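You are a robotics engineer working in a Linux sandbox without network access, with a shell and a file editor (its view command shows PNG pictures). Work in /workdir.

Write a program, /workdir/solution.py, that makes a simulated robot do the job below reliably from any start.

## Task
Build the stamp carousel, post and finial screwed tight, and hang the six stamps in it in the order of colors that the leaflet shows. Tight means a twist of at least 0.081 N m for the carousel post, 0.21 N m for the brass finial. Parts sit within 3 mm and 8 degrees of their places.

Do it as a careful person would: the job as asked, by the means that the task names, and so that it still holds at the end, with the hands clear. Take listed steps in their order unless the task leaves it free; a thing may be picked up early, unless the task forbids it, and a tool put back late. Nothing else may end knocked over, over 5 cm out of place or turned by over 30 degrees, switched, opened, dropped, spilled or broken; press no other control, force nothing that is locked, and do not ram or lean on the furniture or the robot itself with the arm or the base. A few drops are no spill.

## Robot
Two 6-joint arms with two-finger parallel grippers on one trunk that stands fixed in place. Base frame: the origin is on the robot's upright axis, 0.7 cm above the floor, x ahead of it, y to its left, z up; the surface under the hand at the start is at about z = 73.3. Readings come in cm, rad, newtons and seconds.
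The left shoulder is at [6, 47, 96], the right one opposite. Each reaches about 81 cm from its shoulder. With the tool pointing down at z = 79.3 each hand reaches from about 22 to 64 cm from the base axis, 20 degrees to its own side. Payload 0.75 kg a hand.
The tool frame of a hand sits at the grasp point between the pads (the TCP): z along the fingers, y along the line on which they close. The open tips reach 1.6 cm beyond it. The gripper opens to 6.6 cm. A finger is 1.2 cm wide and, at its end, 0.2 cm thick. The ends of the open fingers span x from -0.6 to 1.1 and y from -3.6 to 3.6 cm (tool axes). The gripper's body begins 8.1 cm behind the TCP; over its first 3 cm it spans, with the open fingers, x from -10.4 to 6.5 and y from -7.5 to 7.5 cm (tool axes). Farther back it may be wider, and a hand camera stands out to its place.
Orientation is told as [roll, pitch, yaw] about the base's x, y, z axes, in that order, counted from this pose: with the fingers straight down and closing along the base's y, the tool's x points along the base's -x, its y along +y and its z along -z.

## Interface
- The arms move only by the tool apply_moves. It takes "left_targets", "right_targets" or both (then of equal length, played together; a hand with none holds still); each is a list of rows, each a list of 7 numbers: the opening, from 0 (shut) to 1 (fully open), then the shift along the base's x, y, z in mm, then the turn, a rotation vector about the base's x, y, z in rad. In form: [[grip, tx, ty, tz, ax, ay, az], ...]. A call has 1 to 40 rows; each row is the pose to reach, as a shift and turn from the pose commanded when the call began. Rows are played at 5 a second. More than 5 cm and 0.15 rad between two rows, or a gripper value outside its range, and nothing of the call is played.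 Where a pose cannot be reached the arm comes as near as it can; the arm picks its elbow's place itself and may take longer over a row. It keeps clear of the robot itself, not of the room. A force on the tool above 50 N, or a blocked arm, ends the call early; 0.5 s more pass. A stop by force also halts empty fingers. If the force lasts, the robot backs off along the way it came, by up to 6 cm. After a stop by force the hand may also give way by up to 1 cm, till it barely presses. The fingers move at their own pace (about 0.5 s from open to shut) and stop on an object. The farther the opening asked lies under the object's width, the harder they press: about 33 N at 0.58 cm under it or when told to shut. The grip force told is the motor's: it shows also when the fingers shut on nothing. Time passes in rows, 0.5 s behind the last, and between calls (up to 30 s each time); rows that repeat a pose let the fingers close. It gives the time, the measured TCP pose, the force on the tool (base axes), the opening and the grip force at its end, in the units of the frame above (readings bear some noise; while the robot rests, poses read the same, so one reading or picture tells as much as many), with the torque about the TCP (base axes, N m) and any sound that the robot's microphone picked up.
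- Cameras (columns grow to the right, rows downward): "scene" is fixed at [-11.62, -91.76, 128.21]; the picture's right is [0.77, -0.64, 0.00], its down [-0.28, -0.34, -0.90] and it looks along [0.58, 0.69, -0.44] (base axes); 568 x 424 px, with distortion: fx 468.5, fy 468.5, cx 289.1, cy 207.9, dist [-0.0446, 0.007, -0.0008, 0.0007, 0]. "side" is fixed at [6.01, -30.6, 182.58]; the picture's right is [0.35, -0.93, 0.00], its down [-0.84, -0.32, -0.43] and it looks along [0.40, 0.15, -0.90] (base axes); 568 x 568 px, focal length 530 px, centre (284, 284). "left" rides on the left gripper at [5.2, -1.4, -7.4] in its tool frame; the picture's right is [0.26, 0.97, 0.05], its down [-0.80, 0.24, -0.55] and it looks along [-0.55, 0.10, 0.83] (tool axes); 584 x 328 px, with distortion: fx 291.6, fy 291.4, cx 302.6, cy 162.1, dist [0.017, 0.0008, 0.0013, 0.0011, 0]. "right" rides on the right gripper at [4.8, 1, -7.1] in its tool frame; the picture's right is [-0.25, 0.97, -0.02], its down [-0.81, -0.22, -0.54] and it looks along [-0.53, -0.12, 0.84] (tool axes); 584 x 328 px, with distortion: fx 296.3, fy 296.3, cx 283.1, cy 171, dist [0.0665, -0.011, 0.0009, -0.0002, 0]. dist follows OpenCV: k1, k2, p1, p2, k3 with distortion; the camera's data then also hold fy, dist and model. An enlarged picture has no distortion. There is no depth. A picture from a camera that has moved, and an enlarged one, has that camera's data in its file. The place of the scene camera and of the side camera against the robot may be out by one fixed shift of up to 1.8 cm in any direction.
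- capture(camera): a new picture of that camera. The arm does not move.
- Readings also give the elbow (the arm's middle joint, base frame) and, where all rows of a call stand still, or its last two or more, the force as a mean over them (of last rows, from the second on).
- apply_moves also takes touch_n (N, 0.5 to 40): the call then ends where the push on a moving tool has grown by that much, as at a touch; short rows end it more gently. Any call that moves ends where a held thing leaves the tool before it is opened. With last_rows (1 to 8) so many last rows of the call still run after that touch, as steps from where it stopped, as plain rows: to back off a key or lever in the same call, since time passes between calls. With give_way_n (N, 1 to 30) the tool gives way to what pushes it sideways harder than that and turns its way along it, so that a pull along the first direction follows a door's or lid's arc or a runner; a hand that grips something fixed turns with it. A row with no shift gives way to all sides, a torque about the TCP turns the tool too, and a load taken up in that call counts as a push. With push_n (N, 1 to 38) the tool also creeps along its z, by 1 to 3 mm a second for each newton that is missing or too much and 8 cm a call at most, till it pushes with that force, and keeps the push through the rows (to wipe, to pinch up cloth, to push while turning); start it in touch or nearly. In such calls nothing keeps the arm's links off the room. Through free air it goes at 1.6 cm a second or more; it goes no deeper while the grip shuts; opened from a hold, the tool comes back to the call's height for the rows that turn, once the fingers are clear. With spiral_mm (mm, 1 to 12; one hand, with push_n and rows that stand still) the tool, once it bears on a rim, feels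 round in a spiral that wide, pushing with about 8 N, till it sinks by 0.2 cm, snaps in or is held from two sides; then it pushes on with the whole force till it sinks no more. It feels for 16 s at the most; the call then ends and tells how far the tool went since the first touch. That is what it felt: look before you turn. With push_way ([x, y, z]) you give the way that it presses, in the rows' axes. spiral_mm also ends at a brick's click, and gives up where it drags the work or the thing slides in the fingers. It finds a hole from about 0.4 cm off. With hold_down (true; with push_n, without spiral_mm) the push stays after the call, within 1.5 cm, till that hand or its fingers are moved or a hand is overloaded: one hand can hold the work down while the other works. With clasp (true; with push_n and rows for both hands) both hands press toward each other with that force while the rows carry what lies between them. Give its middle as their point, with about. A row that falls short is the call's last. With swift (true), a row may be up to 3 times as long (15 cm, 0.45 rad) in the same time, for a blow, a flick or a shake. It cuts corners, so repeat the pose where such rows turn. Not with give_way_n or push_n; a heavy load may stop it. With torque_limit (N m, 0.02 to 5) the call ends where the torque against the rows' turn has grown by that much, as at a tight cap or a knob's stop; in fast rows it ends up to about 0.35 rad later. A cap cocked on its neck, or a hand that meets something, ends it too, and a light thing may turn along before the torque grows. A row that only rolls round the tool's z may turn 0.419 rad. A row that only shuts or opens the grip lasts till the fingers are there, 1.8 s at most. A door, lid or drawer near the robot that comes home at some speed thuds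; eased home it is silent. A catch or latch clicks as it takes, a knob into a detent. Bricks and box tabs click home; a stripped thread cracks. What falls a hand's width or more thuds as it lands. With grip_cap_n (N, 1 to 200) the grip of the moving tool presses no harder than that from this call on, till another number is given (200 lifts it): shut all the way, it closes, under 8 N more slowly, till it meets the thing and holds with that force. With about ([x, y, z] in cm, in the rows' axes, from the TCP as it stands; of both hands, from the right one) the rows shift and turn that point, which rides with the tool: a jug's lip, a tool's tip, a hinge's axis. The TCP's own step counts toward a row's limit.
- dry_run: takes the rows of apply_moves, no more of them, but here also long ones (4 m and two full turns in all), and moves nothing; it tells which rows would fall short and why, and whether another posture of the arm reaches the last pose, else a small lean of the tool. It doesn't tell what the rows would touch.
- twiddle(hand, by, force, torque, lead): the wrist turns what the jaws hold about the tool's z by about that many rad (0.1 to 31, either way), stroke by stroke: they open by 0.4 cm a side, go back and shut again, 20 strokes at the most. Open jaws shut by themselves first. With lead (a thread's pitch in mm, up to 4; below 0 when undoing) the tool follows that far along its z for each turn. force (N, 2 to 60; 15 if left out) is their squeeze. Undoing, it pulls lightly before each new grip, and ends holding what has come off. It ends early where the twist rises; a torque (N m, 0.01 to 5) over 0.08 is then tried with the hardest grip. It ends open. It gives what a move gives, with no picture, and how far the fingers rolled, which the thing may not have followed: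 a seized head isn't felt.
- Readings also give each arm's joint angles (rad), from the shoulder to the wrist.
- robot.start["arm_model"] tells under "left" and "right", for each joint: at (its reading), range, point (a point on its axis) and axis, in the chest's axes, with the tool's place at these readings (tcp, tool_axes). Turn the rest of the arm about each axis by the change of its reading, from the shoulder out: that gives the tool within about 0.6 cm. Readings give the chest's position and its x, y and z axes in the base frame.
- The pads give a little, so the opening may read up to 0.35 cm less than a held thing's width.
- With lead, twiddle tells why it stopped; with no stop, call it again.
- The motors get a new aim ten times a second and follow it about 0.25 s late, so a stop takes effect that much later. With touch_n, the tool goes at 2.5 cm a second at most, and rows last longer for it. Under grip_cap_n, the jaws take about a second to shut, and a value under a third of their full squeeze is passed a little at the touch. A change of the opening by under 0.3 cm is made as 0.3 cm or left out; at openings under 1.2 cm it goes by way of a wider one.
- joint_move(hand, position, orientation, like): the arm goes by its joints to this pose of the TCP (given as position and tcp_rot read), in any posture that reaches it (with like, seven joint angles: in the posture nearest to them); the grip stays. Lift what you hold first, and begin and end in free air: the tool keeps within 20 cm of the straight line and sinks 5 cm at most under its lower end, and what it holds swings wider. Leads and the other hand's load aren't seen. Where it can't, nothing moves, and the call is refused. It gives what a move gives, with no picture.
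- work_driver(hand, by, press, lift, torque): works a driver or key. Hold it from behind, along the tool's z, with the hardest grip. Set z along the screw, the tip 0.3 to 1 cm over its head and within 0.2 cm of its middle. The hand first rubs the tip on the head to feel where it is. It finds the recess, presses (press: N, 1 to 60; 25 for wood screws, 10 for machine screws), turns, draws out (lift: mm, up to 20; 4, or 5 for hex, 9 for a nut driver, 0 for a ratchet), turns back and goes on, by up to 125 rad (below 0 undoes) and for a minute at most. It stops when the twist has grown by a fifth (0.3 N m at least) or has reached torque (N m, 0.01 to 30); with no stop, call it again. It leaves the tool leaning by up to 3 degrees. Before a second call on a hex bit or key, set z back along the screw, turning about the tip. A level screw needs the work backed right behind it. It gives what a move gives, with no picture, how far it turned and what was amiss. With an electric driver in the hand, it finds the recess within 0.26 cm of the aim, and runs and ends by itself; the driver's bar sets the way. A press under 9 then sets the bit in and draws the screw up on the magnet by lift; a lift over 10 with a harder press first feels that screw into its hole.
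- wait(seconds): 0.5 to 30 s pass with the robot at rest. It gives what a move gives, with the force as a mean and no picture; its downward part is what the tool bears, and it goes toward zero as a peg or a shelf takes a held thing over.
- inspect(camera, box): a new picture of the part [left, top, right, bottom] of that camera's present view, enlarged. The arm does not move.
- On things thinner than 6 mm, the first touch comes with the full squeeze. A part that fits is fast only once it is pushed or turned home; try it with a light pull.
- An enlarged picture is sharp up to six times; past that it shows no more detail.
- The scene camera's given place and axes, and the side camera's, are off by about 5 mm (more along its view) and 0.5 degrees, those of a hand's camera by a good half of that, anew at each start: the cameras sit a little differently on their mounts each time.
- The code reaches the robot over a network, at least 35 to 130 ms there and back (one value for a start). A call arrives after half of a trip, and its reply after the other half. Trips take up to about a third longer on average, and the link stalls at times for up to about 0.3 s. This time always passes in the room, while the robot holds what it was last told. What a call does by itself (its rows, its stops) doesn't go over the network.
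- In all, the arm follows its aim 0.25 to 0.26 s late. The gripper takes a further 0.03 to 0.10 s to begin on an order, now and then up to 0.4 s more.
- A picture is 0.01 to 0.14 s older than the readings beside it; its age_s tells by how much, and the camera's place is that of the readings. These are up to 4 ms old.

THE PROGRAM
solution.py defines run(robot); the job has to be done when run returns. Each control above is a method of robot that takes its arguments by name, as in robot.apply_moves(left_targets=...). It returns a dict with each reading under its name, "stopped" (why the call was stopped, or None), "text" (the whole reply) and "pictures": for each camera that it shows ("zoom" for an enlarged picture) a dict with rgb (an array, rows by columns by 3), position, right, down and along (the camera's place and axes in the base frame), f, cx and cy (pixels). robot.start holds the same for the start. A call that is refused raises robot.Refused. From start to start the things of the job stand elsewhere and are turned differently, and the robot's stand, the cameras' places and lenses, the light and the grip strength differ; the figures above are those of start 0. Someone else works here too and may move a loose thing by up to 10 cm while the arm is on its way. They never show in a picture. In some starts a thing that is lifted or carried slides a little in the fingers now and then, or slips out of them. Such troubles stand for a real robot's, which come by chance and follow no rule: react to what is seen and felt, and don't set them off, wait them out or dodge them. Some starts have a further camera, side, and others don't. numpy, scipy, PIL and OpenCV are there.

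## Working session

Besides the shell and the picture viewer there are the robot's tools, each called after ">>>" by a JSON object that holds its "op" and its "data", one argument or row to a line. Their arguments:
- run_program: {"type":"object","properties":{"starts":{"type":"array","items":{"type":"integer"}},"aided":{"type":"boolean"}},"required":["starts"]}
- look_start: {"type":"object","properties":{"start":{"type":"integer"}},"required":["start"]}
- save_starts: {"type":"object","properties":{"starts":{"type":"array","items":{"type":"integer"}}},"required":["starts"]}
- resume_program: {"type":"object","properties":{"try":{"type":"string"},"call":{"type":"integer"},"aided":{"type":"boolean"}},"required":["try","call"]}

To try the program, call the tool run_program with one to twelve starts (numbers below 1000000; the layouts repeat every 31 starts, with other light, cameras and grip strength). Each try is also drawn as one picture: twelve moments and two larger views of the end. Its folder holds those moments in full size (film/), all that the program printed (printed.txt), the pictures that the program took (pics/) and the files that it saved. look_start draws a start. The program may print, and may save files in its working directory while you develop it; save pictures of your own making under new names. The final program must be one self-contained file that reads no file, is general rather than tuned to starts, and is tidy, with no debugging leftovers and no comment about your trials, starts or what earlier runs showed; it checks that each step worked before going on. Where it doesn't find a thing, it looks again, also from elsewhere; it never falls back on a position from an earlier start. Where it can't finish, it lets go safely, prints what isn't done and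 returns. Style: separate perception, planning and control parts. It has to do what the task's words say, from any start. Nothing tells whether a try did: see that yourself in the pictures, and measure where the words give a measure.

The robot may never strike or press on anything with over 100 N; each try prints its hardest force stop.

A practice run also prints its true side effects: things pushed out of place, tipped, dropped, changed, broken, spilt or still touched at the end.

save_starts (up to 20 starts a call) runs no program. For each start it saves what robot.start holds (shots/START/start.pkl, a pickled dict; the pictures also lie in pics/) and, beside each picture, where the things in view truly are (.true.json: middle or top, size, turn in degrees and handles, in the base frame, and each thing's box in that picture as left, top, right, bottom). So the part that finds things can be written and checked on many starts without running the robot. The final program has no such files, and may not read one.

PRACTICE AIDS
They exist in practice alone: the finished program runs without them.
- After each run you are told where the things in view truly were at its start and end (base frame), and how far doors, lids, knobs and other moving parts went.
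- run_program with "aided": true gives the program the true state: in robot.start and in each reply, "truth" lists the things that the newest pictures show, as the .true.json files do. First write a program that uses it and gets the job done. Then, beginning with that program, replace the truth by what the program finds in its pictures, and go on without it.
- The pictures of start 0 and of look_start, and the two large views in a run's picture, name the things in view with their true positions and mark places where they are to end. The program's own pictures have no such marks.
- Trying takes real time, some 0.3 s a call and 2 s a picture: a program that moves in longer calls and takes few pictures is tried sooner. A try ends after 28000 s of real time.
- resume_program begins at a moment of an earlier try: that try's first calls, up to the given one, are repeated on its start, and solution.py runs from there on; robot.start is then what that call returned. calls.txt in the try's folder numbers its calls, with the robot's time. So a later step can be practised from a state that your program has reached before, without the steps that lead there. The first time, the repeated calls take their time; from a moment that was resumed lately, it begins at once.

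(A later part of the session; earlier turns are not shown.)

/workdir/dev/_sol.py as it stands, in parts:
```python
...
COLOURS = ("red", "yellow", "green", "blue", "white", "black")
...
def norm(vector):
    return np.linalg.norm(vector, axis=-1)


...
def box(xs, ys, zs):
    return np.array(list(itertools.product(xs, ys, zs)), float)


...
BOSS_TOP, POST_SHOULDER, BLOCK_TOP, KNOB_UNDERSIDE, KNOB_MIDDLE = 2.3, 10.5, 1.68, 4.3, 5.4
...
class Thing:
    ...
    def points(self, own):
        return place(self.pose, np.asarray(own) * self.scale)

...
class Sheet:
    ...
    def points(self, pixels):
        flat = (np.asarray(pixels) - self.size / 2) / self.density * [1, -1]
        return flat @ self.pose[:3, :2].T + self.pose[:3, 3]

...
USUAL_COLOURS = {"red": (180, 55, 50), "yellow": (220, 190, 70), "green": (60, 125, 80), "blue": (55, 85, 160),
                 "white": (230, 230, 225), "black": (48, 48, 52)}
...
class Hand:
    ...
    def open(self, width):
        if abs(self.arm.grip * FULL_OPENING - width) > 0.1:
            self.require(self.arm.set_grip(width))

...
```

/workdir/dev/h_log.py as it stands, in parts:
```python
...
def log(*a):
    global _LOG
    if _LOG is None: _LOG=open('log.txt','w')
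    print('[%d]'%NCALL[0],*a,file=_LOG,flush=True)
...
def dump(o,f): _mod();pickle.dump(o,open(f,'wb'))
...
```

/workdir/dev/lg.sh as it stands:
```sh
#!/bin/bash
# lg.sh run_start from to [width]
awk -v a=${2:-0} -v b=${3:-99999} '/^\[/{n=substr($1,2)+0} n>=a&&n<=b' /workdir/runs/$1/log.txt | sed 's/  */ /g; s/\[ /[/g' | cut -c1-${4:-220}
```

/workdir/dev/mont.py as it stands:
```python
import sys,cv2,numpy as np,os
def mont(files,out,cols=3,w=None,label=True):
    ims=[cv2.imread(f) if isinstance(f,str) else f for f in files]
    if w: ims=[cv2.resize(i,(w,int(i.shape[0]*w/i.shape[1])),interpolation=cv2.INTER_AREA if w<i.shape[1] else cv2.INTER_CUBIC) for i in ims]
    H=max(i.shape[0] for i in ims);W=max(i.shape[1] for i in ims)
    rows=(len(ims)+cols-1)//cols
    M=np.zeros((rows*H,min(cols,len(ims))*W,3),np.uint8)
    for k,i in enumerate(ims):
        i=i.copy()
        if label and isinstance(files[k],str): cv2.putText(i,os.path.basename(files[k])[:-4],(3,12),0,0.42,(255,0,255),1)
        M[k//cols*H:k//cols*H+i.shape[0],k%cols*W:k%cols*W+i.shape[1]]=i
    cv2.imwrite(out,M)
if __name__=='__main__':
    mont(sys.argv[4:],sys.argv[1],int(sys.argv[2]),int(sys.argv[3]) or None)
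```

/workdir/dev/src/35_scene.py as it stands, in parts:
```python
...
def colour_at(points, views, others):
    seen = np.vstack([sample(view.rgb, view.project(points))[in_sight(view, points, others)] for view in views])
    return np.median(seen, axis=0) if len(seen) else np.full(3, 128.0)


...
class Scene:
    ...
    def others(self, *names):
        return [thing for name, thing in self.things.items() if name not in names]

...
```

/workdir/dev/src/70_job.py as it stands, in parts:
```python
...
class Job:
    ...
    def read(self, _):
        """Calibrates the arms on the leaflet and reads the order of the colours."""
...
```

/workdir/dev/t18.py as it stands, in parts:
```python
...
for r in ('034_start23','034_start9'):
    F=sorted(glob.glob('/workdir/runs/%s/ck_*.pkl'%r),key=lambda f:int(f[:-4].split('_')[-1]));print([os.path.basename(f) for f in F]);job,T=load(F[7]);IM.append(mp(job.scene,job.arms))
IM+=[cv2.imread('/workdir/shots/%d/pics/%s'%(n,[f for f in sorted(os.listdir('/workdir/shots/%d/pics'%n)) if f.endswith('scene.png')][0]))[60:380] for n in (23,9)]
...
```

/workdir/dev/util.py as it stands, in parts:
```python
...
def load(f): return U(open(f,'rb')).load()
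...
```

```bash
cd /workdir/dev && ./lg.sh 045_start39 696 708 140 | grep -v "go \(left\|right\)" | head -24; ./lg.sh 045_start39 848 880 150 | grep -v "accept" | head -70; OMP_NUM_THREADS=1 python3 - <<'E'
from util import *
print([v.number for v in load('/workdir/runs/045_start39/views.pkl') if 690<v.number<710 or 848<v.number<880])
E
```

```text
[696] move err [-1.1 -1.2 1. ] left p[29.57 -10.03 89.22] lean[-6.51 -33.33] F[-8.3 13.2 0.6] M[-0.01 -0.17 0.04] w2.16 g33
[700] move err [0.2 0.3 -1.8] left p[29.9 -8.27 91.46] lean[-6.65 -33.21] F[8. -14.9 -3.7] M[-0.25 -0.19 0.16] w3.78 g0
[701] move err [0.6 -0.1 -0.2] left p[30.31 -6.53 93.86] lean[-6.6 -33.39] F[9.3 -16.2 -2.8] M[-0.15 -0.26 0.19] w3.78 g0
[704] fit q0.79 s0.8 disc p[31.91 -6.02 86.65] lean[-0. 0.] yaw62 s0.922 d [0.1 -0.1 -0.3] vsT [1 3 1] Tyaw 121 tilt 0
[704] fit q0.38 s0.9 disc p[31.9 -6.02 86.65] lean[-0. 0.] yaw37 s0.922 d [-0.1 0. 0. ] vsT [1 3 1] Tyaw 121 tilt 0
[704] fit q0.50 s0.8 disc p[31.91 -6.01 86.65] lean[-0. 0.] yaw50 s0.922 d [-0. 0.1 0. ] vsT [1 3 1] Tyaw 121 tilt 0
[704] fit q0.63 s0.8 disc p[31.9 -6.02 86.65] lean[-0. 0.] yaw67 s0.922 d [-0.1 0.1 0. ] vsT [1 3 1] Tyaw 121 tilt 0
[704] fit q0.37 s0.9 disc p[31.9 -6. 86.66] lean[-0. 0.] yaw81 s0.922 d [-0.2 0.2 0.1] vsT [1 3 1] Tyaw 121 tilt 0
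[704] fit q0.94 s0.2 red p[29.62 -10.48 82.96] lean[-0.05 0.37] yaw-28 s0.922 d [0.9 -1.1 -2.2] vsT [2 0 0] Tyaw -28 tilt 0
[704] SITS False [-0.7 1.9 -0.9] [-0.4 -0.1 -0.1] TRUE tan 0.7 rad 0.4 dz -1.3 yaw 1 tilt 0
[707] fit q0.81 s0.9 disc p[31.89 -6.03 86.66] lean[-0. 0.] yaw62 s0.922 d [-0.2 -0.1 0.1] vsT [1 3 1] Tyaw 121 tilt 0
[707] fit q0.88 s0.4 red p[29.62 -10.51 82.92] lean[-0.05 0.37] yaw-28 s0.922 d [0.1 -0.3 -0.4] vsT [2 0 0] Tyaw -28 tilt 0
[707] SITS False [-1.1 2. -1.5] [-0.4 -0.1 0. ] TRUE tan 0.7 rad 0.4 dz -1.3 yaw 1 tilt 0
[707] TROUBLE the red stamp does not sit well
[848] go right [-0.09 -0.39 2.03 0. 1.4 -0. ] [-1. 0.8 -0. ]
[848] SURVEY missing [] table 74.9 s 0.9224030882353418 
 leaflet p[70.45 16.48 87.65] lean[-11.08 -56.21] yaw-11 s1.000 None 
 foot p[31.84 -6.11 74.88] lean[0. 0.] yaw-88 s0.922 vsT [0 1 2] Tyaw -132 tilt 0 
 post p[31.84 -6.11 76.99] lean[0. 0.] yaw170 s0.922 vsT [0 1 1] Tyaw 172 tilt 0 
 disc p[31.84 -6.11 86.65] lean[0. 0.] yaw1 s0.922 vsT [0 2 1] Tyaw 121 tilt 0 
 finial p[31.84 -6.11 88.24] lean[0. 0.] yaw166 s0.922 vsT [0 1 2] Tyaw -16 tilt 0 
 green p[34.4 -10.33 82.93] lean[0. 0.] yaw32 s0.922 vsT [-22 -42 0] Tyaw 91 tilt 0 
 yellow p[29.51 -10.32 82.97] lean[0. 0.] yaw151 s0.922 vsT [-47 1 1] Tyaw 31 tilt 0 
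 white p[44.76 8.79 74.72] lean[0. 0.] yaw143 s0.922 vsT [0 1 0] Tyaw -37 tilt 0 
 black p[51.01 21.31 75.15] lean[0. 0.] yaw-12 s0.922 vsT [0 1 -1] Tyaw 168 tilt 0 
 blue p[42.63 25.37 75.11] lean[0. 0.] yaw66 s0.922 vsT [-1 1 -1] Tyaw -116 tilt 0 
 red p[36.81 -5.97 82.9 ] lean[-1.56 0.11] yaw-83 s0.922 vsT [73 45 0] Tyaw -28 tilt 0
[848] HOP red right tilt 11 cost 1.4 [27.04 -6.23 83.06] True
[850] go right [0.85 0.62 1.04 0.17 1.53 -1.89] [0.2 -0.3 0.8]
[852] fit q0.82 s0.7 red p[36.84 -5.98 82.92] lean[-0.7 0.94] yaw-89 s0.922 d [0.7 0.3 0.2] vsT [74 46 0] Tyaw -28 tilt 0
[853] move err [-0.1 -0.1 -0.8] right p[37.05 -6.02 91.75] lean[-9.23 4.37] F[6. 5.4 5.4] M[-0.39 0.15 0.09] w3.75 g0
[854] move err [0.4 -0. 1.9] right p[36.63 -5.79 89.07] lean[-9.33 4.44] F[4.7 4.4 6.9] M[-0.39 0.2 0.07] w3.75 g0
[856] fit q0.77 s1.4 red p[36.83 -5.99 82.9 ] lean[-0.5 0.82] yaw-89 s0.922 d [0. -0.1 -0.2] vsT [74 46 0] Tyaw -28 tilt 0
[859] settle True 3 [0. 0.1 0.1]
[860] shut -0.15 right p[36.65 -5.8 88.89] lean[-9.4 4.58] F[-8. -8.7 0.3] M[-0.09 -0.08 -0.01] w2.16 g33
[861] move err [-0.8 -0.4 -10.8] right p[36.57 -5.85 92.82] lean[-10.1 3.65] F[-5.6 -4.8 -17.8] M[0.39 -0.24 0. ] w2.16 g33
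[863] fit q0.52 s0.8 red p[36.75 -6.08 86.89] lean[0.43 1.32] yaw-88 s0.922 d [0.1 0. 0.4] vsT [71 46 37] Tyaw -29 tilt 14
[863] fit q0.52 s0.8 red p[36.75 -6.07 86.89] lean[0.45 1.22] yaw-88 s0.922 d [0.1 -0. 0.5] vsT [71 46 37] Tyaw -29 tilt 14
[863] fit q0.50 s0.8 red p[36.7 -6.03 86.69] lean[0.09 1.81] yaw-89 s0.922 d [-0.6 0.7 1.9] vsT [70 47 35] Tyaw -29 tilt 14
[863] fit q0.40 s0.6 red p[36.79 -6.09 86.61] lean[-2.59 2.66] yaw-88 s0.922 d [-1.1 0.6 4.6] vsT [70 47 34] Tyaw -29 tilt 14
[863] in hand [0.37 0. 0.92] [-10.8 0.3 -56.3] w 2.16
[865] go right [1.16 0.64 0.99 -0.19 1.53 1.68] [-2.6 0.2 -9.4]
[867] fit q0.56 s0.9 red p[29.67 -0.37 88.08] lean[1.08 1.29] yaw91 s0.922 d [-0. -0.1 -0.2] vsT [-68 -39 49] Tyaw 150 tilt 19
[867] fit q0.55 s0.9 red p[29.67 -0.37 88.07] lean[1.08 1.33] yaw91 s0.922 d [0. -0.1 -0.2] vsT [-68 -39 49] Tyaw 150 tilt 19
[867] fit q0.56 s0.9 red p[29.67 -0.37 88.06] lean[1.16 1.21] yaw91 s0.922 d [0.1 -0.2 3.1] vsT [-68 -39 48] Tyaw 150 tilt 19
[867] fit q0.47 s0.9 red p[29.75 -0.42 87.74] lean[2.96 0.09] yaw92 s0.922 d [1.8 -1.2 3.4] vsT [-66 -40 45] Tyaw 150 tilt 19
[867] in hand [0.36 -0.01 0.94] [-11. 0.4 -56.2] w 2.16
[867] fit q0.07 s0.5 disc p[31.58 -6.31 86.54] lean[0. 0.] yaw0 s0.922 d [-2.6 -2. -1.2] vsT [-30 -57 -14] Tyaw -62 tilt 24
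[867] fit q0.26 s0.4 disc p[31.35 -4.53 86.19] lean[0. 0.] yaw-20 s0.922 d [-4.9 15.8 -4.7] vsT [-32 -39 -18] Tyaw -62 tilt 24
[867] fit q0.08 s0.5 disc p[31.23 -6.19 86.41] lean[0. 0.] yaw-21 s0.922 d [-3.6 1.3 -1.3] vsT [-34 -56 -15] Tyaw -62 tilt 24
[867] fit q0.05 s0.4 disc p[31.7 -6.47 86.69] lean[0. 0.] yaw-8 s0.922 d [1.2 -1.6 1.5] vsT [-29 -59 -13] Tyaw -62 tilt 24
[867] fit q0.05 s0.4 disc p[31.61 -6.19 86.62] lean[0. 0.] yaw11 s0.922 d [0.3 1.3 0.8] vsT [-30 -56 -13] Tyaw -62 tilt 24
[867] fit q0.11 s0.5 disc p[31.19 -6.14 86.41] lean[0. 0.] yaw25 s0.922 d [-3.9 1.7 -1.3] vsT [-34 -55 -15] Tyaw -62 tilt 24
[867] TROUBLE the disc is not where it was seen
[870] move err [-1.8 -0.2 -10.2] right p[29.77 -0.32 94.51] lean[8.05 -7.35] F[-12.2 -29.9 -17. ] M[0.37 -0.23 0.09] w2.16 g33
[871] move err [-2.8 -0.5 -7.7] right p[29.58 -0.37 93.3 ] lean[7.67 -7.65] F[2.6 8.1 -0.6] M[-0.41 0.11 -0.07] w2.16 g33
[872] move err [-2.9 0.6 -6.7] right p[29.65 -0.25 92.96] lean[7.91 -7.25] F[10.3 28.1 -5. ] M[-0.37 0.25 -0.05] w2.16 g34
[873] bear 0 moved [0.7 -1.5 -4.8] right p[29.72 -0.4 92.48] lean[8. -7.64] F[-1.6 -3. -2.9] M[0.17 0.06 0.04] w2.16 g33
[874] reply apply_moves {} {'heard': 'thud'}
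[875] move err [-1. 0.5 -0.1] right p[29.27 0.05 95.43] lean[8.35 -7.72] F[-9. -22.7 -7.3] M[0.44 -0.09 0.08] w3.86 g0
[876] move err [-0. -1.5 2.1] right p[28.83 0.3 98.59] lean[8.31 -7.95] F[-9.5 -29. -8.5] M[0.43 -0.07 0.11] w3.86 g0
[877] go right [-0.09 -0.39 2.03 0. 1.4 -0. ] [-0.3 1.2 6.1]
[878] go left [-0.03 -0.21 1.9 0. 1.75 0. ] [1.2 -1.1 1. ]
[693, 699, 704, 707, 852, 856, 863, 867]
```

```bash
cd /workdir/dev && sed -n 16,70p src/30_leaflet.py; sed -n 112,235p src/44_transfers.py; grep -h "would meet" ../runs/0[34]*/log.txt | wc -l; ./lg.sh 045_start39 993 1000 130 | grep "go \|move err"; sed -n 100,119p src/10_geom.py; sed -n 150,156p src/10_geom.py
```

```text
def masked_median(images, masks):
    """The median, cell by cell, of those images whose mask is set; zero where none is."""
    ranked = np.sort(np.where(masks[..., None], images, np.inf), axis=0)
    median = np.take_along_axis(ranked, (masks.sum(axis=0) // 2)[None, ..., None], axis=0)[0]
    return np.where(np.isfinite(median), median, 0).astype(np.float32)


def peaks(scores, spacing, count):
    """The rows and columns of the highest local maxima."""
    tops = np.argwhere(scores == cv2.dilate(scores, np.ones((2 * spacing + 1,) * 2)))
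    return tops[np.argsort(-scores[tuple(tops.T)])[:count]]


def dark_rounds(image, inner, outer):
    """How much darker than all round at the outer radius an image is within the inner one, in every direction."""
    light = cv2.GaussianBlur(np.log(image.max(axis=2) + 10), (0, 0), inner / 8)

    def ring(radius):
        return np.array([cv2.warpAffine(light, np.column_stack([np.eye(2), radius * way]), light.shape[::-1],
                                        borderMode=cv2.BORDER_REPLICATE) for way in circle(24)])

    return np.percentile(ring(outer) - np.maximum(ring(inner), ring(inner / 2)), 35, axis=0).astype(np.float32)


def name_colours(colours, names):
    """Gives each of some measured colours another of the names."""
    misfits = norm(np.array(colours)[:, None] - [USUAL_COLOURS[name] for name in names]) ** 2
    return [names[k] for k in linear_sum_assignment(misfits)[1]]


def read_leaflet(calibration):
    """The colours in the order of the steps, clockwise in the last panel's view from above, and the leaflet's body."""
    sheet = Sheet(calibration.point, calibration.normal, (64, 44), 8)
    flats = [laid_flat(view, sheet.grid()) for view in calibration.views]
    image = masked_median(*map(np.array, zip(*flats)))
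    scores = dark_rounds(image, 4.0 * sheet.density, 5.2 * sheet.density)
    rounds = [(column, row) for row, column in peaks(scores, 20, 4) if scores[row, column] > 0.4]
    smooth = cv2.GaussianBlur(image, (0, 0), 1.5)
    for middle in sorted(rounds, reverse=True):
        paper = np.median(sample(smooth, middle + 5.0 * sheet.density * circle(24)), axis=0)
        knobs = sample(smooth, middle + 3.5 * sheet.density * np.roll(circle(6), 2, axis=0)) * 255 / (paper + 1)
        order = name_colours(knobs, COLOURS)
        if norm(knobs - [USUAL_COLOURS[name] for name in order]).max() < 80:
            right, upward, normal = sheet.pose[:3, :3].T
            corner = sheet.points(middle) - 36.1 * right + 8.1 * upward
            return order, Thing("leaflet", 1.0, make_pose(corner, np.c_[upward, normal, right]))
    raise Trouble("the leaflet's order of colours cannot be read")


        self.checked[choice] = True
        return False


Hop = collections.namedtuple("Hop", "cost name side grasp opening goal final")
NO_HOP = Hop(np.inf, None, None, None, None, None, False)


class Transfer:
    """Plans how a thing gets to a goal: with which arm and grasp, and whether it is put down for a new grip.

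    A `tight` transfer makes do with a narrow opening and the very tips of the fingers.
    """

    LIFT = [5 * UP]
    REGRASP_FEE = 2.0

    def __init__(self, scene, arms, thing, grasps=None, ignored=(), tight=False):
        self.scene, self.arms, self.thing, self.tight = scene, arms, thing, tight
        self.grasps = grasps_of(thing, tight) if grasps is None else grasps
        self.opening = round(opening_for(thing, tight), 1)
        self.loose = scene.obstacles(thing.name, *scene.mounted, *ignored)
        self.carousel = np.vstack([np.zeros((0, 3))]
                                  + [scene.things[name].skin for name in scene.mounted if name != thing.name])

    def first_hop(self, poses, shifts):
        """The first hop of the cheapest way to one of these poses; it may be one that takes another thing aside."""
        hop = self._cheapest(poses, shifts)
        neighbours = sorted(self.scene.others(self.thing.name, "leaflet", *self.scene.mounted),
                            key=lambda other: norm(other.middle - self.thing.middle))[:3]
        for blockers in [*itertools.combinations(neighbours, 1), *itertools.combinations(neighbours, 2)]:
            if hop.cost < np.inf:
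                break
            freed = Transfer(self.scene, self.arms, self.thing, ignored=[other.name for other in blockers])
            wanted = freed._cheapest(poses, shifts)
            if wanted.cost < np.inf:
                aside = Transfer(self.scene, self.arms, blockers[0])
                taken = np.vstack([place(pose @ wanted.grasp, hand_solid(self.opening).corners)
                                   for pose in (self.thing.pose, wanted.goal)] + [blockers[0].skin])
                hop = aside._direct([Berth(aside, blockers[0].pose, self.LIFT)], aside._parks(aside._rest(), taken))
        if hop.cost == np.inf:
            hop = Transfer(self.scene, self.arms, self.thing, tight=True)._cheapest(poses, shifts)
        if hop.cost == np.inf:
            raise OutOfReach(f"there is no way to take {self.thing} to its place")
        return hop

    def best_grasp(self, shifts):
        """The hop for taking hold of the thing where it is."""
        hop = self._direct([], [Berth(self, self.thing.pose, shifts)])
        if hop.cost == np.inf:
            raise Trouble(f"there is no way to take hold of {self.thing}")
        return hop

    def parking_pose(self):
        """Where to put down the thing that is in the hand, well away from the carousel."""
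        shunned = self.scene.things["foot"].points(lathe((14, 0))[0])
        rests = [np.eye(4)] + ([lying(self.thing)] if self.thing.kind != "disc" else [])
        for finger_room, rest in itertools.product((0 * UP, 1.6 * UP), rests):
            hop = self._direct([], self._parks(shifted(rest, finger_room), shunned))
            if hop.cost < np.inf:
                return shifted(hop.goal, -finger_room)
        raise Trouble(f"there is no place to put {self.thing} down")

    def _rest(self):
        return lying(self.thing) if lean(self.thing.pose) > 1 else np.eye(4)

    def _cheapest(self, poses, shifts):
        straight = (self.grasps[:, 2, 2] < -0.999) | (self.thing.kind not in SCREWS)
        goals = [Berth(self, pose, shifts, np.where(straight, 0, np.inf)) for pose in poses]
        start = Berth(self, self.thing.pose, self.LIFT)
        hop = self._direct([start], goals)
        if hop.cost > self.REGRASP_FEE + 2:
            standing = self._parks(np.eye(4))
            hop = min(hop, self._by_way_of(start, standing, goals), key=lambda own: own.cost)
            if hop.cost == np.inf and lean(self.thing.pose) > 1:
                hop = min(self._direct([start], standing), self._by_way_of(start, self._parks(self._rest()), standing),
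                          key=lambda own: own.cost)
        return hop._replace(final=any(hop.goal is pose for pose in poses))

    def _parks(self, rest, shunned=np.zeros((0, 3))):
        """Berths on flat ground, well away from everything else."""
        scene, radius = self.scene, norm(self.thing.at(rest).skin[:, :2]).max()
        spots, rooms = scene.spots[scene.room > radius + 1.5], scene.room[scene.room > radius + 1.5]
        gaps = cKDTree(np.vstack([self.loose, self.carousel, shunned])[:, :2]).query(spots[:, :2])[0] - radius
        reaches = np.min([norm((spots - arm.kinematics.shoulder)[:, :2]) for arm in self.arms], axis=0)
        fees = (0.005 * (norm(spots - self.thing.middle) + norm(spots - scene.things["foot"].middle))
                + 0.1 * np.maximum(0, 7 - gaps) + 0.1 * np.maximum(0, 6 - rooms) + 0.1 * scene.peril(spots)
                + 0.02 * np.maximum(0, abs(reaches - 42) - 8) + np.where(gaps < 2, np.inf, 0))
        parks = []
        while len(parks) < 100 and np.isfinite(fees).any():
            best = fees.argmin()
            parks += [Berth(self, shifted(pose, spots[best]), self.LIFT, fees[best]) for pose in yawed(rest, 8)]
            fees[norm(spots - spots[best]) < 7] = np.inf
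        return parks

    def _hop(self, cost, choice, berth):
        arm, grasp = choice
        return Hop(cost, self.thing.name, self.arms[arm].side, self.grasps[grasp], self.opening, berth.pose, False)

    def _direct(self, starts, goals):
        while goals:
            costs = np.array([goal.costs for goal in goals]) + sum(start.costs for start in starts)
            number, *choice = np.unravel_index(costs.argmin(), costs.shape)
            if costs.min() == np.inf:
                break
            if all(berth.check(tuple(choice)) for berth in [*starts, goals[number]]):
                return self._hop(costs.min(), choice, goals[number])
        return NO_HOP

    def _by_way_of(self, start, parks, goals):
        while parks:
            middle, ends = np.array([park.costs for park in parks]), np.array([goal.costs for goal in goals])
            there, onward = middle + start.costs, middle + ends.min(axis=0)
            costs = there.min(axis=(1, 2)) + onward.min(axis=(1, 2)) + self.REGRASP_FEE
            best = costs.argmin()
            if costs[best] == np.inf:
                break
            first, second = (np.unravel_index(own[best].argmin(), start.costs.shape) for own in (there, onward))
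            goal = min(goals, key=lambda berth, choice=second: berth.costs[choice])
            if start.check(first) and goal.check(second) and parks[best].check(first) and parks[best].check(second):
                return self._hop(costs[best], first, parks[best])
        return NO_HOP


2
[995] go left [-0.09 -0.39 2.03 -0. 1.4 0. ] [1.7 -0.6 -2.1]
[996] go right [-0.47 -0.01 2.36 -0.21 1.26 2.75] [1.5 0.6 0.5]
[999] move err [0.6 0.6 1.8] right p[18.41 -58.24 85.18] lean[-26.44 1.2 ] F[5.1 -0.6 5.4] M[0.19 0.35 -0.12] w3.81 g0
    matrices[..., i, j] = -matrices[..., j, i]
    return matrices


class Kinematics:
    """One arm: waist, shoulder, elbow and a roll-pitch-roll wrist. Works on arrays of postures, too."""

    JOINTS = [0, 1, 3, 4, 5, 6]

    def __init__(self, model, chest):
        points = np.array(model["point"]) + chest
        self.limits = np.array(model["range"])[self.JOINTS]
        self.mirror = np.sign(model["axis"][0][2])
        self.shoulder = points[1]
        upper = points[3] - points[1]
        self.upper_arm = norm(upper)
        self.crook = np.arctan2(upper @ heading(self.mirror * model["at"][0]), upper[2]) - model["at"][1]
        self.forearm = norm(points[5] - points[3])
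        self.hand = norm(np.array(model["tcp"]) + chest - points[5])

        return q

    def slack(self, q):
        """How far a posture is from the joints' ends and from a straight elbow or wrist; negative if too near."""
        room = np.minimum(q - self.limits[:, 0], self.limits[:, 1] - q).min(axis=-1)
        return np.min([room - 0.12, q[..., 2] - self.crook - 0.42, q[..., 4] - 0.25], axis=0)
```

```bash
cd /workdir/dev && grep -B14 -A3 "TROUBLE" ../runs/045_start46/log.txt | sed 's/  */ /g' | cut -c1-200; echo; grep "TROUBLE\|STEP\|SITS False\|reply" ../runs/045_start80/log.txt | sed 's/  */ /g' | cut -c1-120; python3 - <<'E'
import pickle,json,glob,re,numpy as np
from util import *
S,C=load('/workdir/runs/045_start80/calls.pkl');last=None
for n,name,k,r in C:
    for t in r.get('truth',[]):
        if t['name']=='carousel board' and (t['centre'],t['yaw'])!=last: last=(t['centre'],t['yaw']);print(n,last)
Z=[]
for f in glob.glob('/workdir/runs/0[34]*/log.txt'):
    L=open(f).read().split('\n')
    for a,b,c in zip(L,L[1:],L[2:]):
        if ' shut ' in a and 'move err' in b and ' fit ' in c: Z.append(float(re.search(r'err \[(.*?)\]',b).group(1).split()[2]))
print(len(Z),np.sort(Z)[:12])
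E
```

```text
[426] fit q0.62 s0.9 post p[34.73 -5.21 75.85] lean[-0. -0.] yaw-105 s0.960 d [-0.6 -0.2 -0.2] vsT [3 0 1] Tyaw -28 tilt 0
[427] STEP put the disc on cpu 31
[427] HOP disc right tilt 0 cost 0.5 [34.75 -5.18 85.94] True
[429] go right [ 0.1 0.51 1.67 -0.01 0.95 0.15] [0.9 0.1 2.5]
[431] fit q0.82 s0.6 disc p[ 50.24 -42.65 74.19] lean[-0.3 0.14] yaw27 s0.960 d [-0.5 0.1 1.2] vsT [3 1 2] Tyaw -33 tilt 0
[432] move err [-0.8 -0.1 -1.6] right p[ 50.52 -42.66 79.18] lean[ 0.15 -0.19] F[-5.4 -0.1 3.9] M[-0.1 0.32 -0.02] w4.01 g0
[433] move err [-1.7 -0.4 -0.5] right p[ 50.44 -42.71 76.29] lean[ 0.27 -0.15] F[-1.3 -0.5 4.1] M[ 0.01 0.04 -0.01] w4.01 g0
[435] fit q0.80 s1.2 disc p[ 50.25 -42.66 74.17] lean[-0.37 0.14] yaw27 s0.960 d [ 0.1 -0.1 -0.2] vsT [3 0 1] Tyaw -33 tilt 0
[435] fit q0.48 s1.2 disc p[ 50.25 -42.66 74.16] lean[-0.32 0.14] yaw4 s0.960 d [-0. -0. -0.] vsT [3 0 1] Tyaw -33 tilt 0
[435] fit q0.48 s1.2 disc p[ 50.25 -42.66 74.17] lean[-0.34 0.15] yaw16 s0.960 d [-0. -0. -0.] vsT [3 0 1] Tyaw -33 tilt 0
[435] fit q0.52 s1.2 disc p[ 50.25 -42.66 74.17] lean[-0.37 0.18] yaw39 s0.960 d [-0. -0. -0.] vsT [3 0 1] Tyaw -33 tilt 0
[435] fit q0.46 s1.2 disc p[ 50.25 -42.66 74.16] lean[-0.32 0.1 ] yaw50 s0.960 d [ 0. -0. -0.] vsT [3 0 1] Tyaw -33 tilt 0
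[437] settle True 2 [-0.2 -0.3 -0.9]
[438] reply apply_moves {'grip_cap_n': 200} {'stopped': 'stopped in row 1 (right hand): the force on the tool passed its limit at 50 N (the readings are from after the stop); the commanded pose is now
[438] TROUBLE the right arm stopped: stopped in row 1 (right hand): the force on the tool passed its limit at 50 N (the readings are from after the stop); the commanded pose is now the measured one
[442] move err [-1.5 -0. -1.5] right p[ 50.49 -42.71 79.09] lean[0.56 0.06] F[-3.3 -0.5 -7.3] M[-0.04 -0.31 0.01] w3.98 g0
[443] move err [-2.4 0.1 -1.7] right p[ 50.22 -42.7 81.92] lean[0.56 0.12] F[-3.6 1.2 -8.7] M[-0.01 -0.34 0. ] w3.98 g0
[444] go right [-0.09 -0.39 2.03 0. 1.4 -0. ] [ 1.5 -0.4 1.3]

[1] STEP read the leaflet cpu 0
[69] STEP get the foot into reach cpu 7
[147] TROUBLE the foot is not where it was seen
[242] STEP screw the post tight cpu 47
[371] STEP put the disc on cpu 48
[413] STEP screw the finial tight cpu 49
[722] STEP hang the green stamp cpu 51
[759] STEP hang the yellow stamp cpu 53
[822] STEP hang the white stamp cpu 57
[862] STEP hang the black stamp cpu 58
[898] STEP hang the red stamp cpu 60
[934] STEP hang the blue stamp cpu 62
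[968] SITS False [ 2.5 -0.1 -0.6] [-0.1 -0.1 -0.6] TRUE tan -0.4 rad 1.0 dz -1.4 yaw 0 tilt 0
[971] SITS False [ 2.8 -0.1 -0.1] [-0.1 -0.1 -1.9] TRUE tan -0.4 rad 1.0 dz -1.4 yaw 0 tilt 0
[971] TROUBLE the blue stamp does not sit well
[1071] SITS False [-3.7 0.8 -1. ] [ 0.1 -0.2 0.2] TRUE tan -0.2 rad -0.2 dz -1.4 yaw -5 tilt 0
[1074] SITS False [-4. 0.5 -1.5] [ 0.1 -0.2 0. ] TRUE tan -0.2 rad -0.2 dz -1.4 yaw -5 tilt 0
[1074] TROUBLE the blue stamp does not sit well
[1171] STEP look the carousel over cpu 108
5 ([50.6, -32.2, 75.4], -41.0)
641 [-10.8  -6.3  -4.9  -4.6  -4.5  -4.4  -4.4  -4.4  -4.3  -4.1  -4.1  -4. ]
```

```bash
cd /workdir/dev && python3 - <<'E'
from util import *
S,C=load('/workdir/runs/045_start46/calls.pkl')
for n,name,k,r in C:
    if 433<=n<=441: print(n,name,np.array(k.get('right_targets',[[]]))[-1],r.get('right_position'),r.get('right_ft_force'),r.get('right_moment'),r.get('right_gripper_width'),r.get('right_finger_force'),[ (t['centre'],t['tilt']) for t in r.get('truth',[]) if 'disc' in t['name']])
E
grep -l "passed its limit" ../runs/0[34]*/log.txt; grep -h "would meet" ../runs/0[234]*/log.txt | wc -l; sed -n 62,201p src/50_arm.py; sed -n 5,7p src/30_leaflet.py; ./lg.sh 045_start39 1143 1149 130 | grep "go \|move err\|black"
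```

```text
433 apply_moves [  0.61  -1.3   -0.02 -30.75   0.     0.    -0.  ] [50.08, -42.77, 76.04] [-1.3, -0.5, 4.1] [0.01, 0.04, -0.01] 4.01 0.1 [([49.9, -42.7, 74.8], 0)]
434 wait [] [50.08, -42.77, 76.04] [-1.9, 0.4, 3.5] [0.02, 0.09, 0.02] 4.01 0.1 [([49.9, -42.7, 74.8], 0)]
435 capture [] None None None None None [([49.9, -42.7, 74.8], 0)]
436 apply_moves [ 0.61  1.33  0.26 -0.02  0.   -0.01 -0.  ] [50.08, -42.75, 75.99] [-8.0, 0.1, 7.0] [-0.2, 0.37, 0.03] 4.01 0.2 [([49.9, -42.7, 74.8], 0)]
437 apply_moves [ 0.61  1.34 -0.1  -0.   -0.   -0.01  0.01] [50.24, -42.76, 75.98] [-3.3, 0.5, 6.7] [-0.07, 0.38, -0.16] 4.01 0.0 [([50.1, -42.7, 74.8], 0)]
438 apply_moves [0. 0. 0. 0. 0. 0. 0.] [50.34, -42.76, 75.99] [-4.1, -1.4, -1.3] [0.11, -0.41, 0.0] 2.42 33.3 [([50.1, -42.8, 74.8], 0)]
439 wait [] [50.32, -42.76, 75.99] [-4.2, -0.3, 0.0] [0.1, -0.36, -0.02] 2.47 3.9 [([50.1, -42.8, 74.8], 0)]
440 wait [] [50.32, -42.76, 75.99] [-4.9, -1.0, 0.1] [0.11, -0.37, -0.05] 2.5 4.2 [([50.1, -42.8, 74.8], 0)]
441 apply_moves [0.61 0.   0.   0.   0.   0.   0.  ] [50.31, -42.77, 75.99] [-3.7, 0.7, -0.2] [0.05, -0.36, -0.03] 3.98 0.0 [([50.1, -42.8, 74.8], 0)]
../runs/031_start12/log.txt
../runs/031_start7/log.txt
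../runs/031_start8/log.txt
../runs/045_start46/log.txt
3

    @property
    def pose(self):
        true, read = self.kinematics.forward(np.array([self.motors + self.errors.joints, self.motors]))
        return true @ inverse(read) @ self.pose_as_read

    @property
    def posture(self):
        return self.kinematics.solve(self.pose)

    @property
    def target(self):
        """The posture that the arm would now have if it touched nothing."""
        posture = self.aim + self.errors.joints - self.lead
        return posture - self._give(posture)[0]

    def _give(self, posture):
        """Each joint's sag and its band of friction in a posture."""
        postures = posture + 1e-5 * np.eye(7, 6)
        (elbow, wrist), tool = self.kinematics.elbow_and_wrist(postures), self.kinematics.forward(postures)
        energy = (0.3 * elbow[:, 2] + 0.7 * wrist[:, 2]) / 30 + 0.15 * tool[:, 2, 2] - 0.015 * tool[:, 2, 0]
        torque = (energy[:6] - energy[6]) / 1e-5
        return self.SAG * torque, self.BAND + self.LOADED_BAND * abs(torque)

    def _strain(self):
        """How far each joint's aim is ahead of the middle of its band, going by the motors' torques."""
        jacobian = self.kinematics.jacobian(self.posture, -UP * self.kinematics.hand)
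        torques = np.r_[self.read("ft_force") / 100, self.read("moment")] @ jacobian
        return 0.3 * self._give(self.posture)[1] * np.eye(6)[1] - self.SOFTNESS * torques

    def pause(self):
        self.link.call("wait", seconds=0.5)

    def look(self):
        """A picture, taken once the arm has come to rest."""
        self.pause()
        return self._view(self.link.call("capture", camera=self.side)["pictures"][self.side])

    def _view(self, picture):
        return View(picture, self.errors, self.motors, self.mount, self.opening)

    def _send(self, aims, **options):
        """Plays joint aims as rows. Returns why the robot ended them early, or None."""
        for first in range(0, len(aims), self.MAX_ROWS):
            chunk = aims[first:first + self.MAX_ROWS]
            start = self.kinematics.forward(self.aim)
            rows = [[self.grip, *(goal - start)[:3, 3] * 10, *rotation_vector(goal @ inverse(start))]
                    for goal in self.kinematics.forward(chunk)]
            reply = self.link.call("apply_moves", **{f"{self.side}_targets": np.array(rows).tolist()}, **options)
            reason = reply["stopped"] or next((key for key in reply if "out of reach" in key), None)
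            if reason:
                sag, band = self._give(self.posture)
                self.aim = self.posture - self.errors.joints + sag + self._strain()
                self.lead, self.free_moves = np.clip(self._strain(), -band, band), 0
                return reason
            for aim in chunk:
                band = self._give(aim)[1]
                self.aim, self.lead = aim, np.clip(self.lead + aim - self.aim, -band, band)
        return None

    def play(self, postures, **options):
        """Runs through postures, a row for each. Returns why the robot ended early, or None."""
        before, lead, aims = self.target, self.lead, [self.aim]
        for posture in postures:
            sag, band = self._give(posture)
            lead = lead + np.clip(abs(posture - before) / 0.002, 0, 1) * (band * np.sign(posture - before) - lead)
            aim, before = posture + sag + lead - self.errors.joints, posture
            a, b = self.kinematics.forward([aims[-1], aim])
            count = int(max(norm((b - a)[:3, 3]) / 4.7, norm(rotation_vector(inverse(a) @ b)) / 0.14)) + 1
            aims += list(np.linspace(aims[-1], aim, count + 1)[1:])
        return self._send(aims[1:], **options)

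    def sweep(self, postures, pace=1.0, touching=False, **options):
        """Runs through a dense chain of postures, easing in and out. Returns why it ended early, or None."""
        chain = np.vstack([self.target, postures])
        poses = self.kinematics.forward(chain)
        turns = norm(rotation_vector(poses[1:, :3, :3] @ np.swapaxes(poses[:-1, :3, :3], 1, 2)))
        steps = np.max([norm(np.diff(poses[:, :3, 3], axis=0)) / 3.0, turns / 0.115,
                        abs(np.diff(chain, axis=0)).max(axis=1) / 0.18], axis=0) / pace
        way = np.r_[0, np.cumsum(steps + 1e-9)]
        count = int(np.ceil(way[-1])) + 2
        speeds = np.minimum(1, np.minimum(np.arange(count) + 1, np.arange(count, 0, -1)) / 3)
        stations = way[-1] * np.cumsum(speeds) / speeds.sum()
        reason = self.play(np.column_stack([np.interp(stations, way, joint) for joint in chain.T]), **options)
        if not reason and not touching:
            self.free_moves += 1
            self.aim = self.aim + (self.posture - self.target) / min(self.free_moves, 8)
        return reason

    def glide(self, goal, pace=0.5, **options):
        """Moves the tool straight to a pose. Returns why it ended early, or None."""
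        poses = between(self.kinematics.forward(self.target), goal, np.linspace(0, 1, 13)[1:])
        return self.sweep(self.kinematics.solve(poses), pace, **options)

    def settle(self, goal, point=np.zeros(3), level=0.11, height=0.25, angle=0.017):
        """Corrects, with as few joints as will do, until a point of the tool frame is this near to its goal."""
        limits = np.array([level, level, height, angle, angle, 2 * angle])
        for _ in range(8):
            pose, posture = self.pose, self.posture
            error = np.r_[place(goal, point) - place(pose, point), rotation_vector(goal @ inverse(pose))] / limits
            if max(norm(error[:2]), abs(error[2]), norm(error[3:5]), abs(error[5])) < 1:
                return True
            for joints in ([0, 0, 0, 1, 1, 1], [1, 0, 1, 1, 1, 1], [1] * 6):
                jacobian = self.kinematics.jacobian(posture, point) / limits[:, None] * joints
                step = np.linalg.solve(jacobian.T @ jacobian + 100 * np.eye(6), jacobian.T @ error)
                if norm(error - jacobian @ step) < 0.85:
                    break
            slack = self._give(posture)[1] * np.sign(step) - self.lead
            step = 0.85 * step + 0.85 * slack * np.clip(abs(step) / 0.004, 0, 1)
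            if self._send(np.linspace(self.aim, self.aim + step, 4 + int(abs(step).sum() / 0.1))[1:]):
                break
        return False

    def roll(self, angle, step=0.4, **options):
        """Turns the tool about its own axis alone. Returns why it ended early, or None."""
        goal = self.aim + np.eye(6)[5] * angle * self.kinematics.mirror
        return self._send(np.linspace(self.aim, goal, 2 + int(abs(angle) / step))[1:], **options)

    def bear(self, force):
        """Leans straight down on what the tool touches, with about this many newtons; 0 eases off."""
        band = self._give(self.posture)[1]
        wanted = -force * self.SOFTNESS * self.kinematics.jacobian(self.posture, np.zeros(3))[2] / 100
        wanted[1] += np.sign(force) * band[1]
        self.lead[1:3] = np.clip(self._strain(), -band, band)[1:3]
        return self._send(np.linspace(self.aim, self.aim + (wanted - self._strain()) * [0, 1, 1, 0, 0, 0], 5)[1:])

    def twist(self, count=1):
        """The mean of some readings of the torque against a clockwise roll."""
        moments = [self.read("moment")]
        for _ in range(count - 1):
            self.pause()
            moments.append(self.read("moment"))
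        return -np.mean(moments, axis=0) @ self.pose_as_read[:3, 2]

    def set_grip(self, opening, **options):
        """Asks for an opening in cm; the arm stands still."""
        self.grip = float(np.clip(opening / FULL_OPENING, 0, 1))
        return self._send([self.aim] * 3, **options)


USUAL_COLOURS = {"red": (180, 55, 50), "yellow": (220, 190, 70), "green": (60, 125, 80), "blue": (55, 85, 160),
                 "white": (230, 230, 225), "black": (48, 48, 52)}

[1143] go right [-0.09 -0.39 2.03 0. 1.4 -0. ] [-0.7 0. 2.6]
 black p[16.87 -58.31 76.33] lean[6.78 -2.71] yaw85 s0.922 vsT [-202 -576 -66] Tyaw -88 tilt 0
[1143] HOP black right tilt 33 cost 5.6 [35.21 -4.98 83.03] True
[1145] go right [-0.44 0.22 2.2 -0.21 1.41 -0.27] [-0.5 -0.9 0.3]
[1147] fit q0.29 s1.0 black p[16.98 -58.59 76.33] lean[9.07 -4.06] yaw84 s0.922 d [2.4 -3.5 -0.2] vsT [-199 -579 -66] Tyaw -88 til
[1147] fit q0.31 s1.0 black p[16.89 -58.26 76.11] lean[12.46 -6.72] yaw82 s0.922 d [3.3 -1.6 -3. ] vsT [-198 -577 -69] Tyaw -88 ti
[1148] move err [-0.1 -1.5 -0.8] right p[20.66 -59.52 83.82] lean[-38.66 6.19] F[5.9 -1.3 5.4] M[0.15 0.31 -0.13] w3.81 g0
```

```bash
cd /workdir/dev && cat > t33.py <<'E'
from util import *
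knob = box((-0.4, 0.4), (-0.4, 0.4), (KNOB_MIDDLE - 0.4, KNOB_MIDDLE + 0.4));R=[]
for d in sorted(glob.glob('/workdir/runs/03[58]_start*')+glob.glob('/workdir/runs/04[135]_start*')):
    if not os.path.isdir(d): continue
    cks=sorted(glob.glob(d+'/ck_*.pkl'),key=lambda f:int(f[:-4].split('_')[-1]))
    try: job,T=load(cks[2])
    except Exception as e: print(d,e);continue
    sc=job.scene
    for n in COLOURS:
        if n in sc.things: R.append((d[14:],n,colour_at(sc.things[n].points(knob),sc.first_views,sc.others(n))))
pickle.dump(R,open('/tmp/col.pkl','wb'))
for n in COLOURS:
    C=np.array([r[2] for r in R if r[1]==n]);L=np.log(C+15);F=np.c_[L[:,0]-L[:,1],L[:,2]-L[:,1],L.mean(1)]
    print(n,len(C),C.min(0),np.median(C,0),C.max(0),F.min(0),F.max(0))
U=np.array([USUAL_COLOURS[n] for n in COLOURS])
def feat(c): L=np.log(np.asarray(c)+15.);return L-0.75*L.mean(-1,keepdims=True)
for name,f in(('rgb',lambda c:np.asarray(c,float)),('log',feat)):
    M=[]
    for d,n,c in R:
        D=norm(f(U)-f(c));k=COLOURS.index(n);M.append((round(D[k]/np.delete(D,k).min(),2),n,d))
    print(name,sorted(M)[::-1][:6])
E
OMP_NUM_THREADS=1 python3 t33.py
```

```text
red 44 [164.   56.   37.5] [197.25  69.    58.  ] [218.   95.   77.5] [ 0.67 -0.39  4.51] [1.08 0.14 4.86]
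yellow 44 [177.5 156.   31. ] [231.25 192.75  54.25] [253.  233.5  85.5] [ 0.01 -1.52  4.84] [ 0.26 -0.79  5.21]
green 44 [ 67.5 114.   68.5] [ 82.   137.75  89.5 ] [ 97.  160.  121.5] [-0.68 -0.51  4.59] [-0.35 -0.21  4.91]
blue 44 [ 54.  77. 124.] [ 73.   108.25 166.  ] [ 94.5 136.5 213. ] [-0.58  0.29  4.56] [-0.16  0.57  5.04]
white 44 [207.  195.5 183. ] [241.5 233.5 228. ] [255.  255.  254.5] [-0.13 -0.11  5.35] [0.14 0.03 5.59]
black 44 [52.  46.  43.5] [64.75 61.5  60.  ] [80.5 77.  78.5] [-0.13 -0.16  4.14] [0.15 0.1  4.51]
rgb [(np.float64(0.91), 'black', '035_start9'), (np.float64(0.9), 'black', '043_start38'), (np.float64(0.84), 'black', '038_start9'), (np.float64(0.75), 'black', '041_start35'), (np.float64(0.75), 'black', '041_start22'), (np.float64(0.74), 'black', '041_start24')]
log [(np.float64(0.58), 'green', '043_start37'), (np.float64(0.55), 'red', '035_start9'), (np.float64(0.55), 'blue', '045_start77'), (np.float64(0.54), 'green', '045_start41'), (np.float64(0.54), 'green', '045_start31'), (np.float64(0.54), 'blue', '043_start37')]
```

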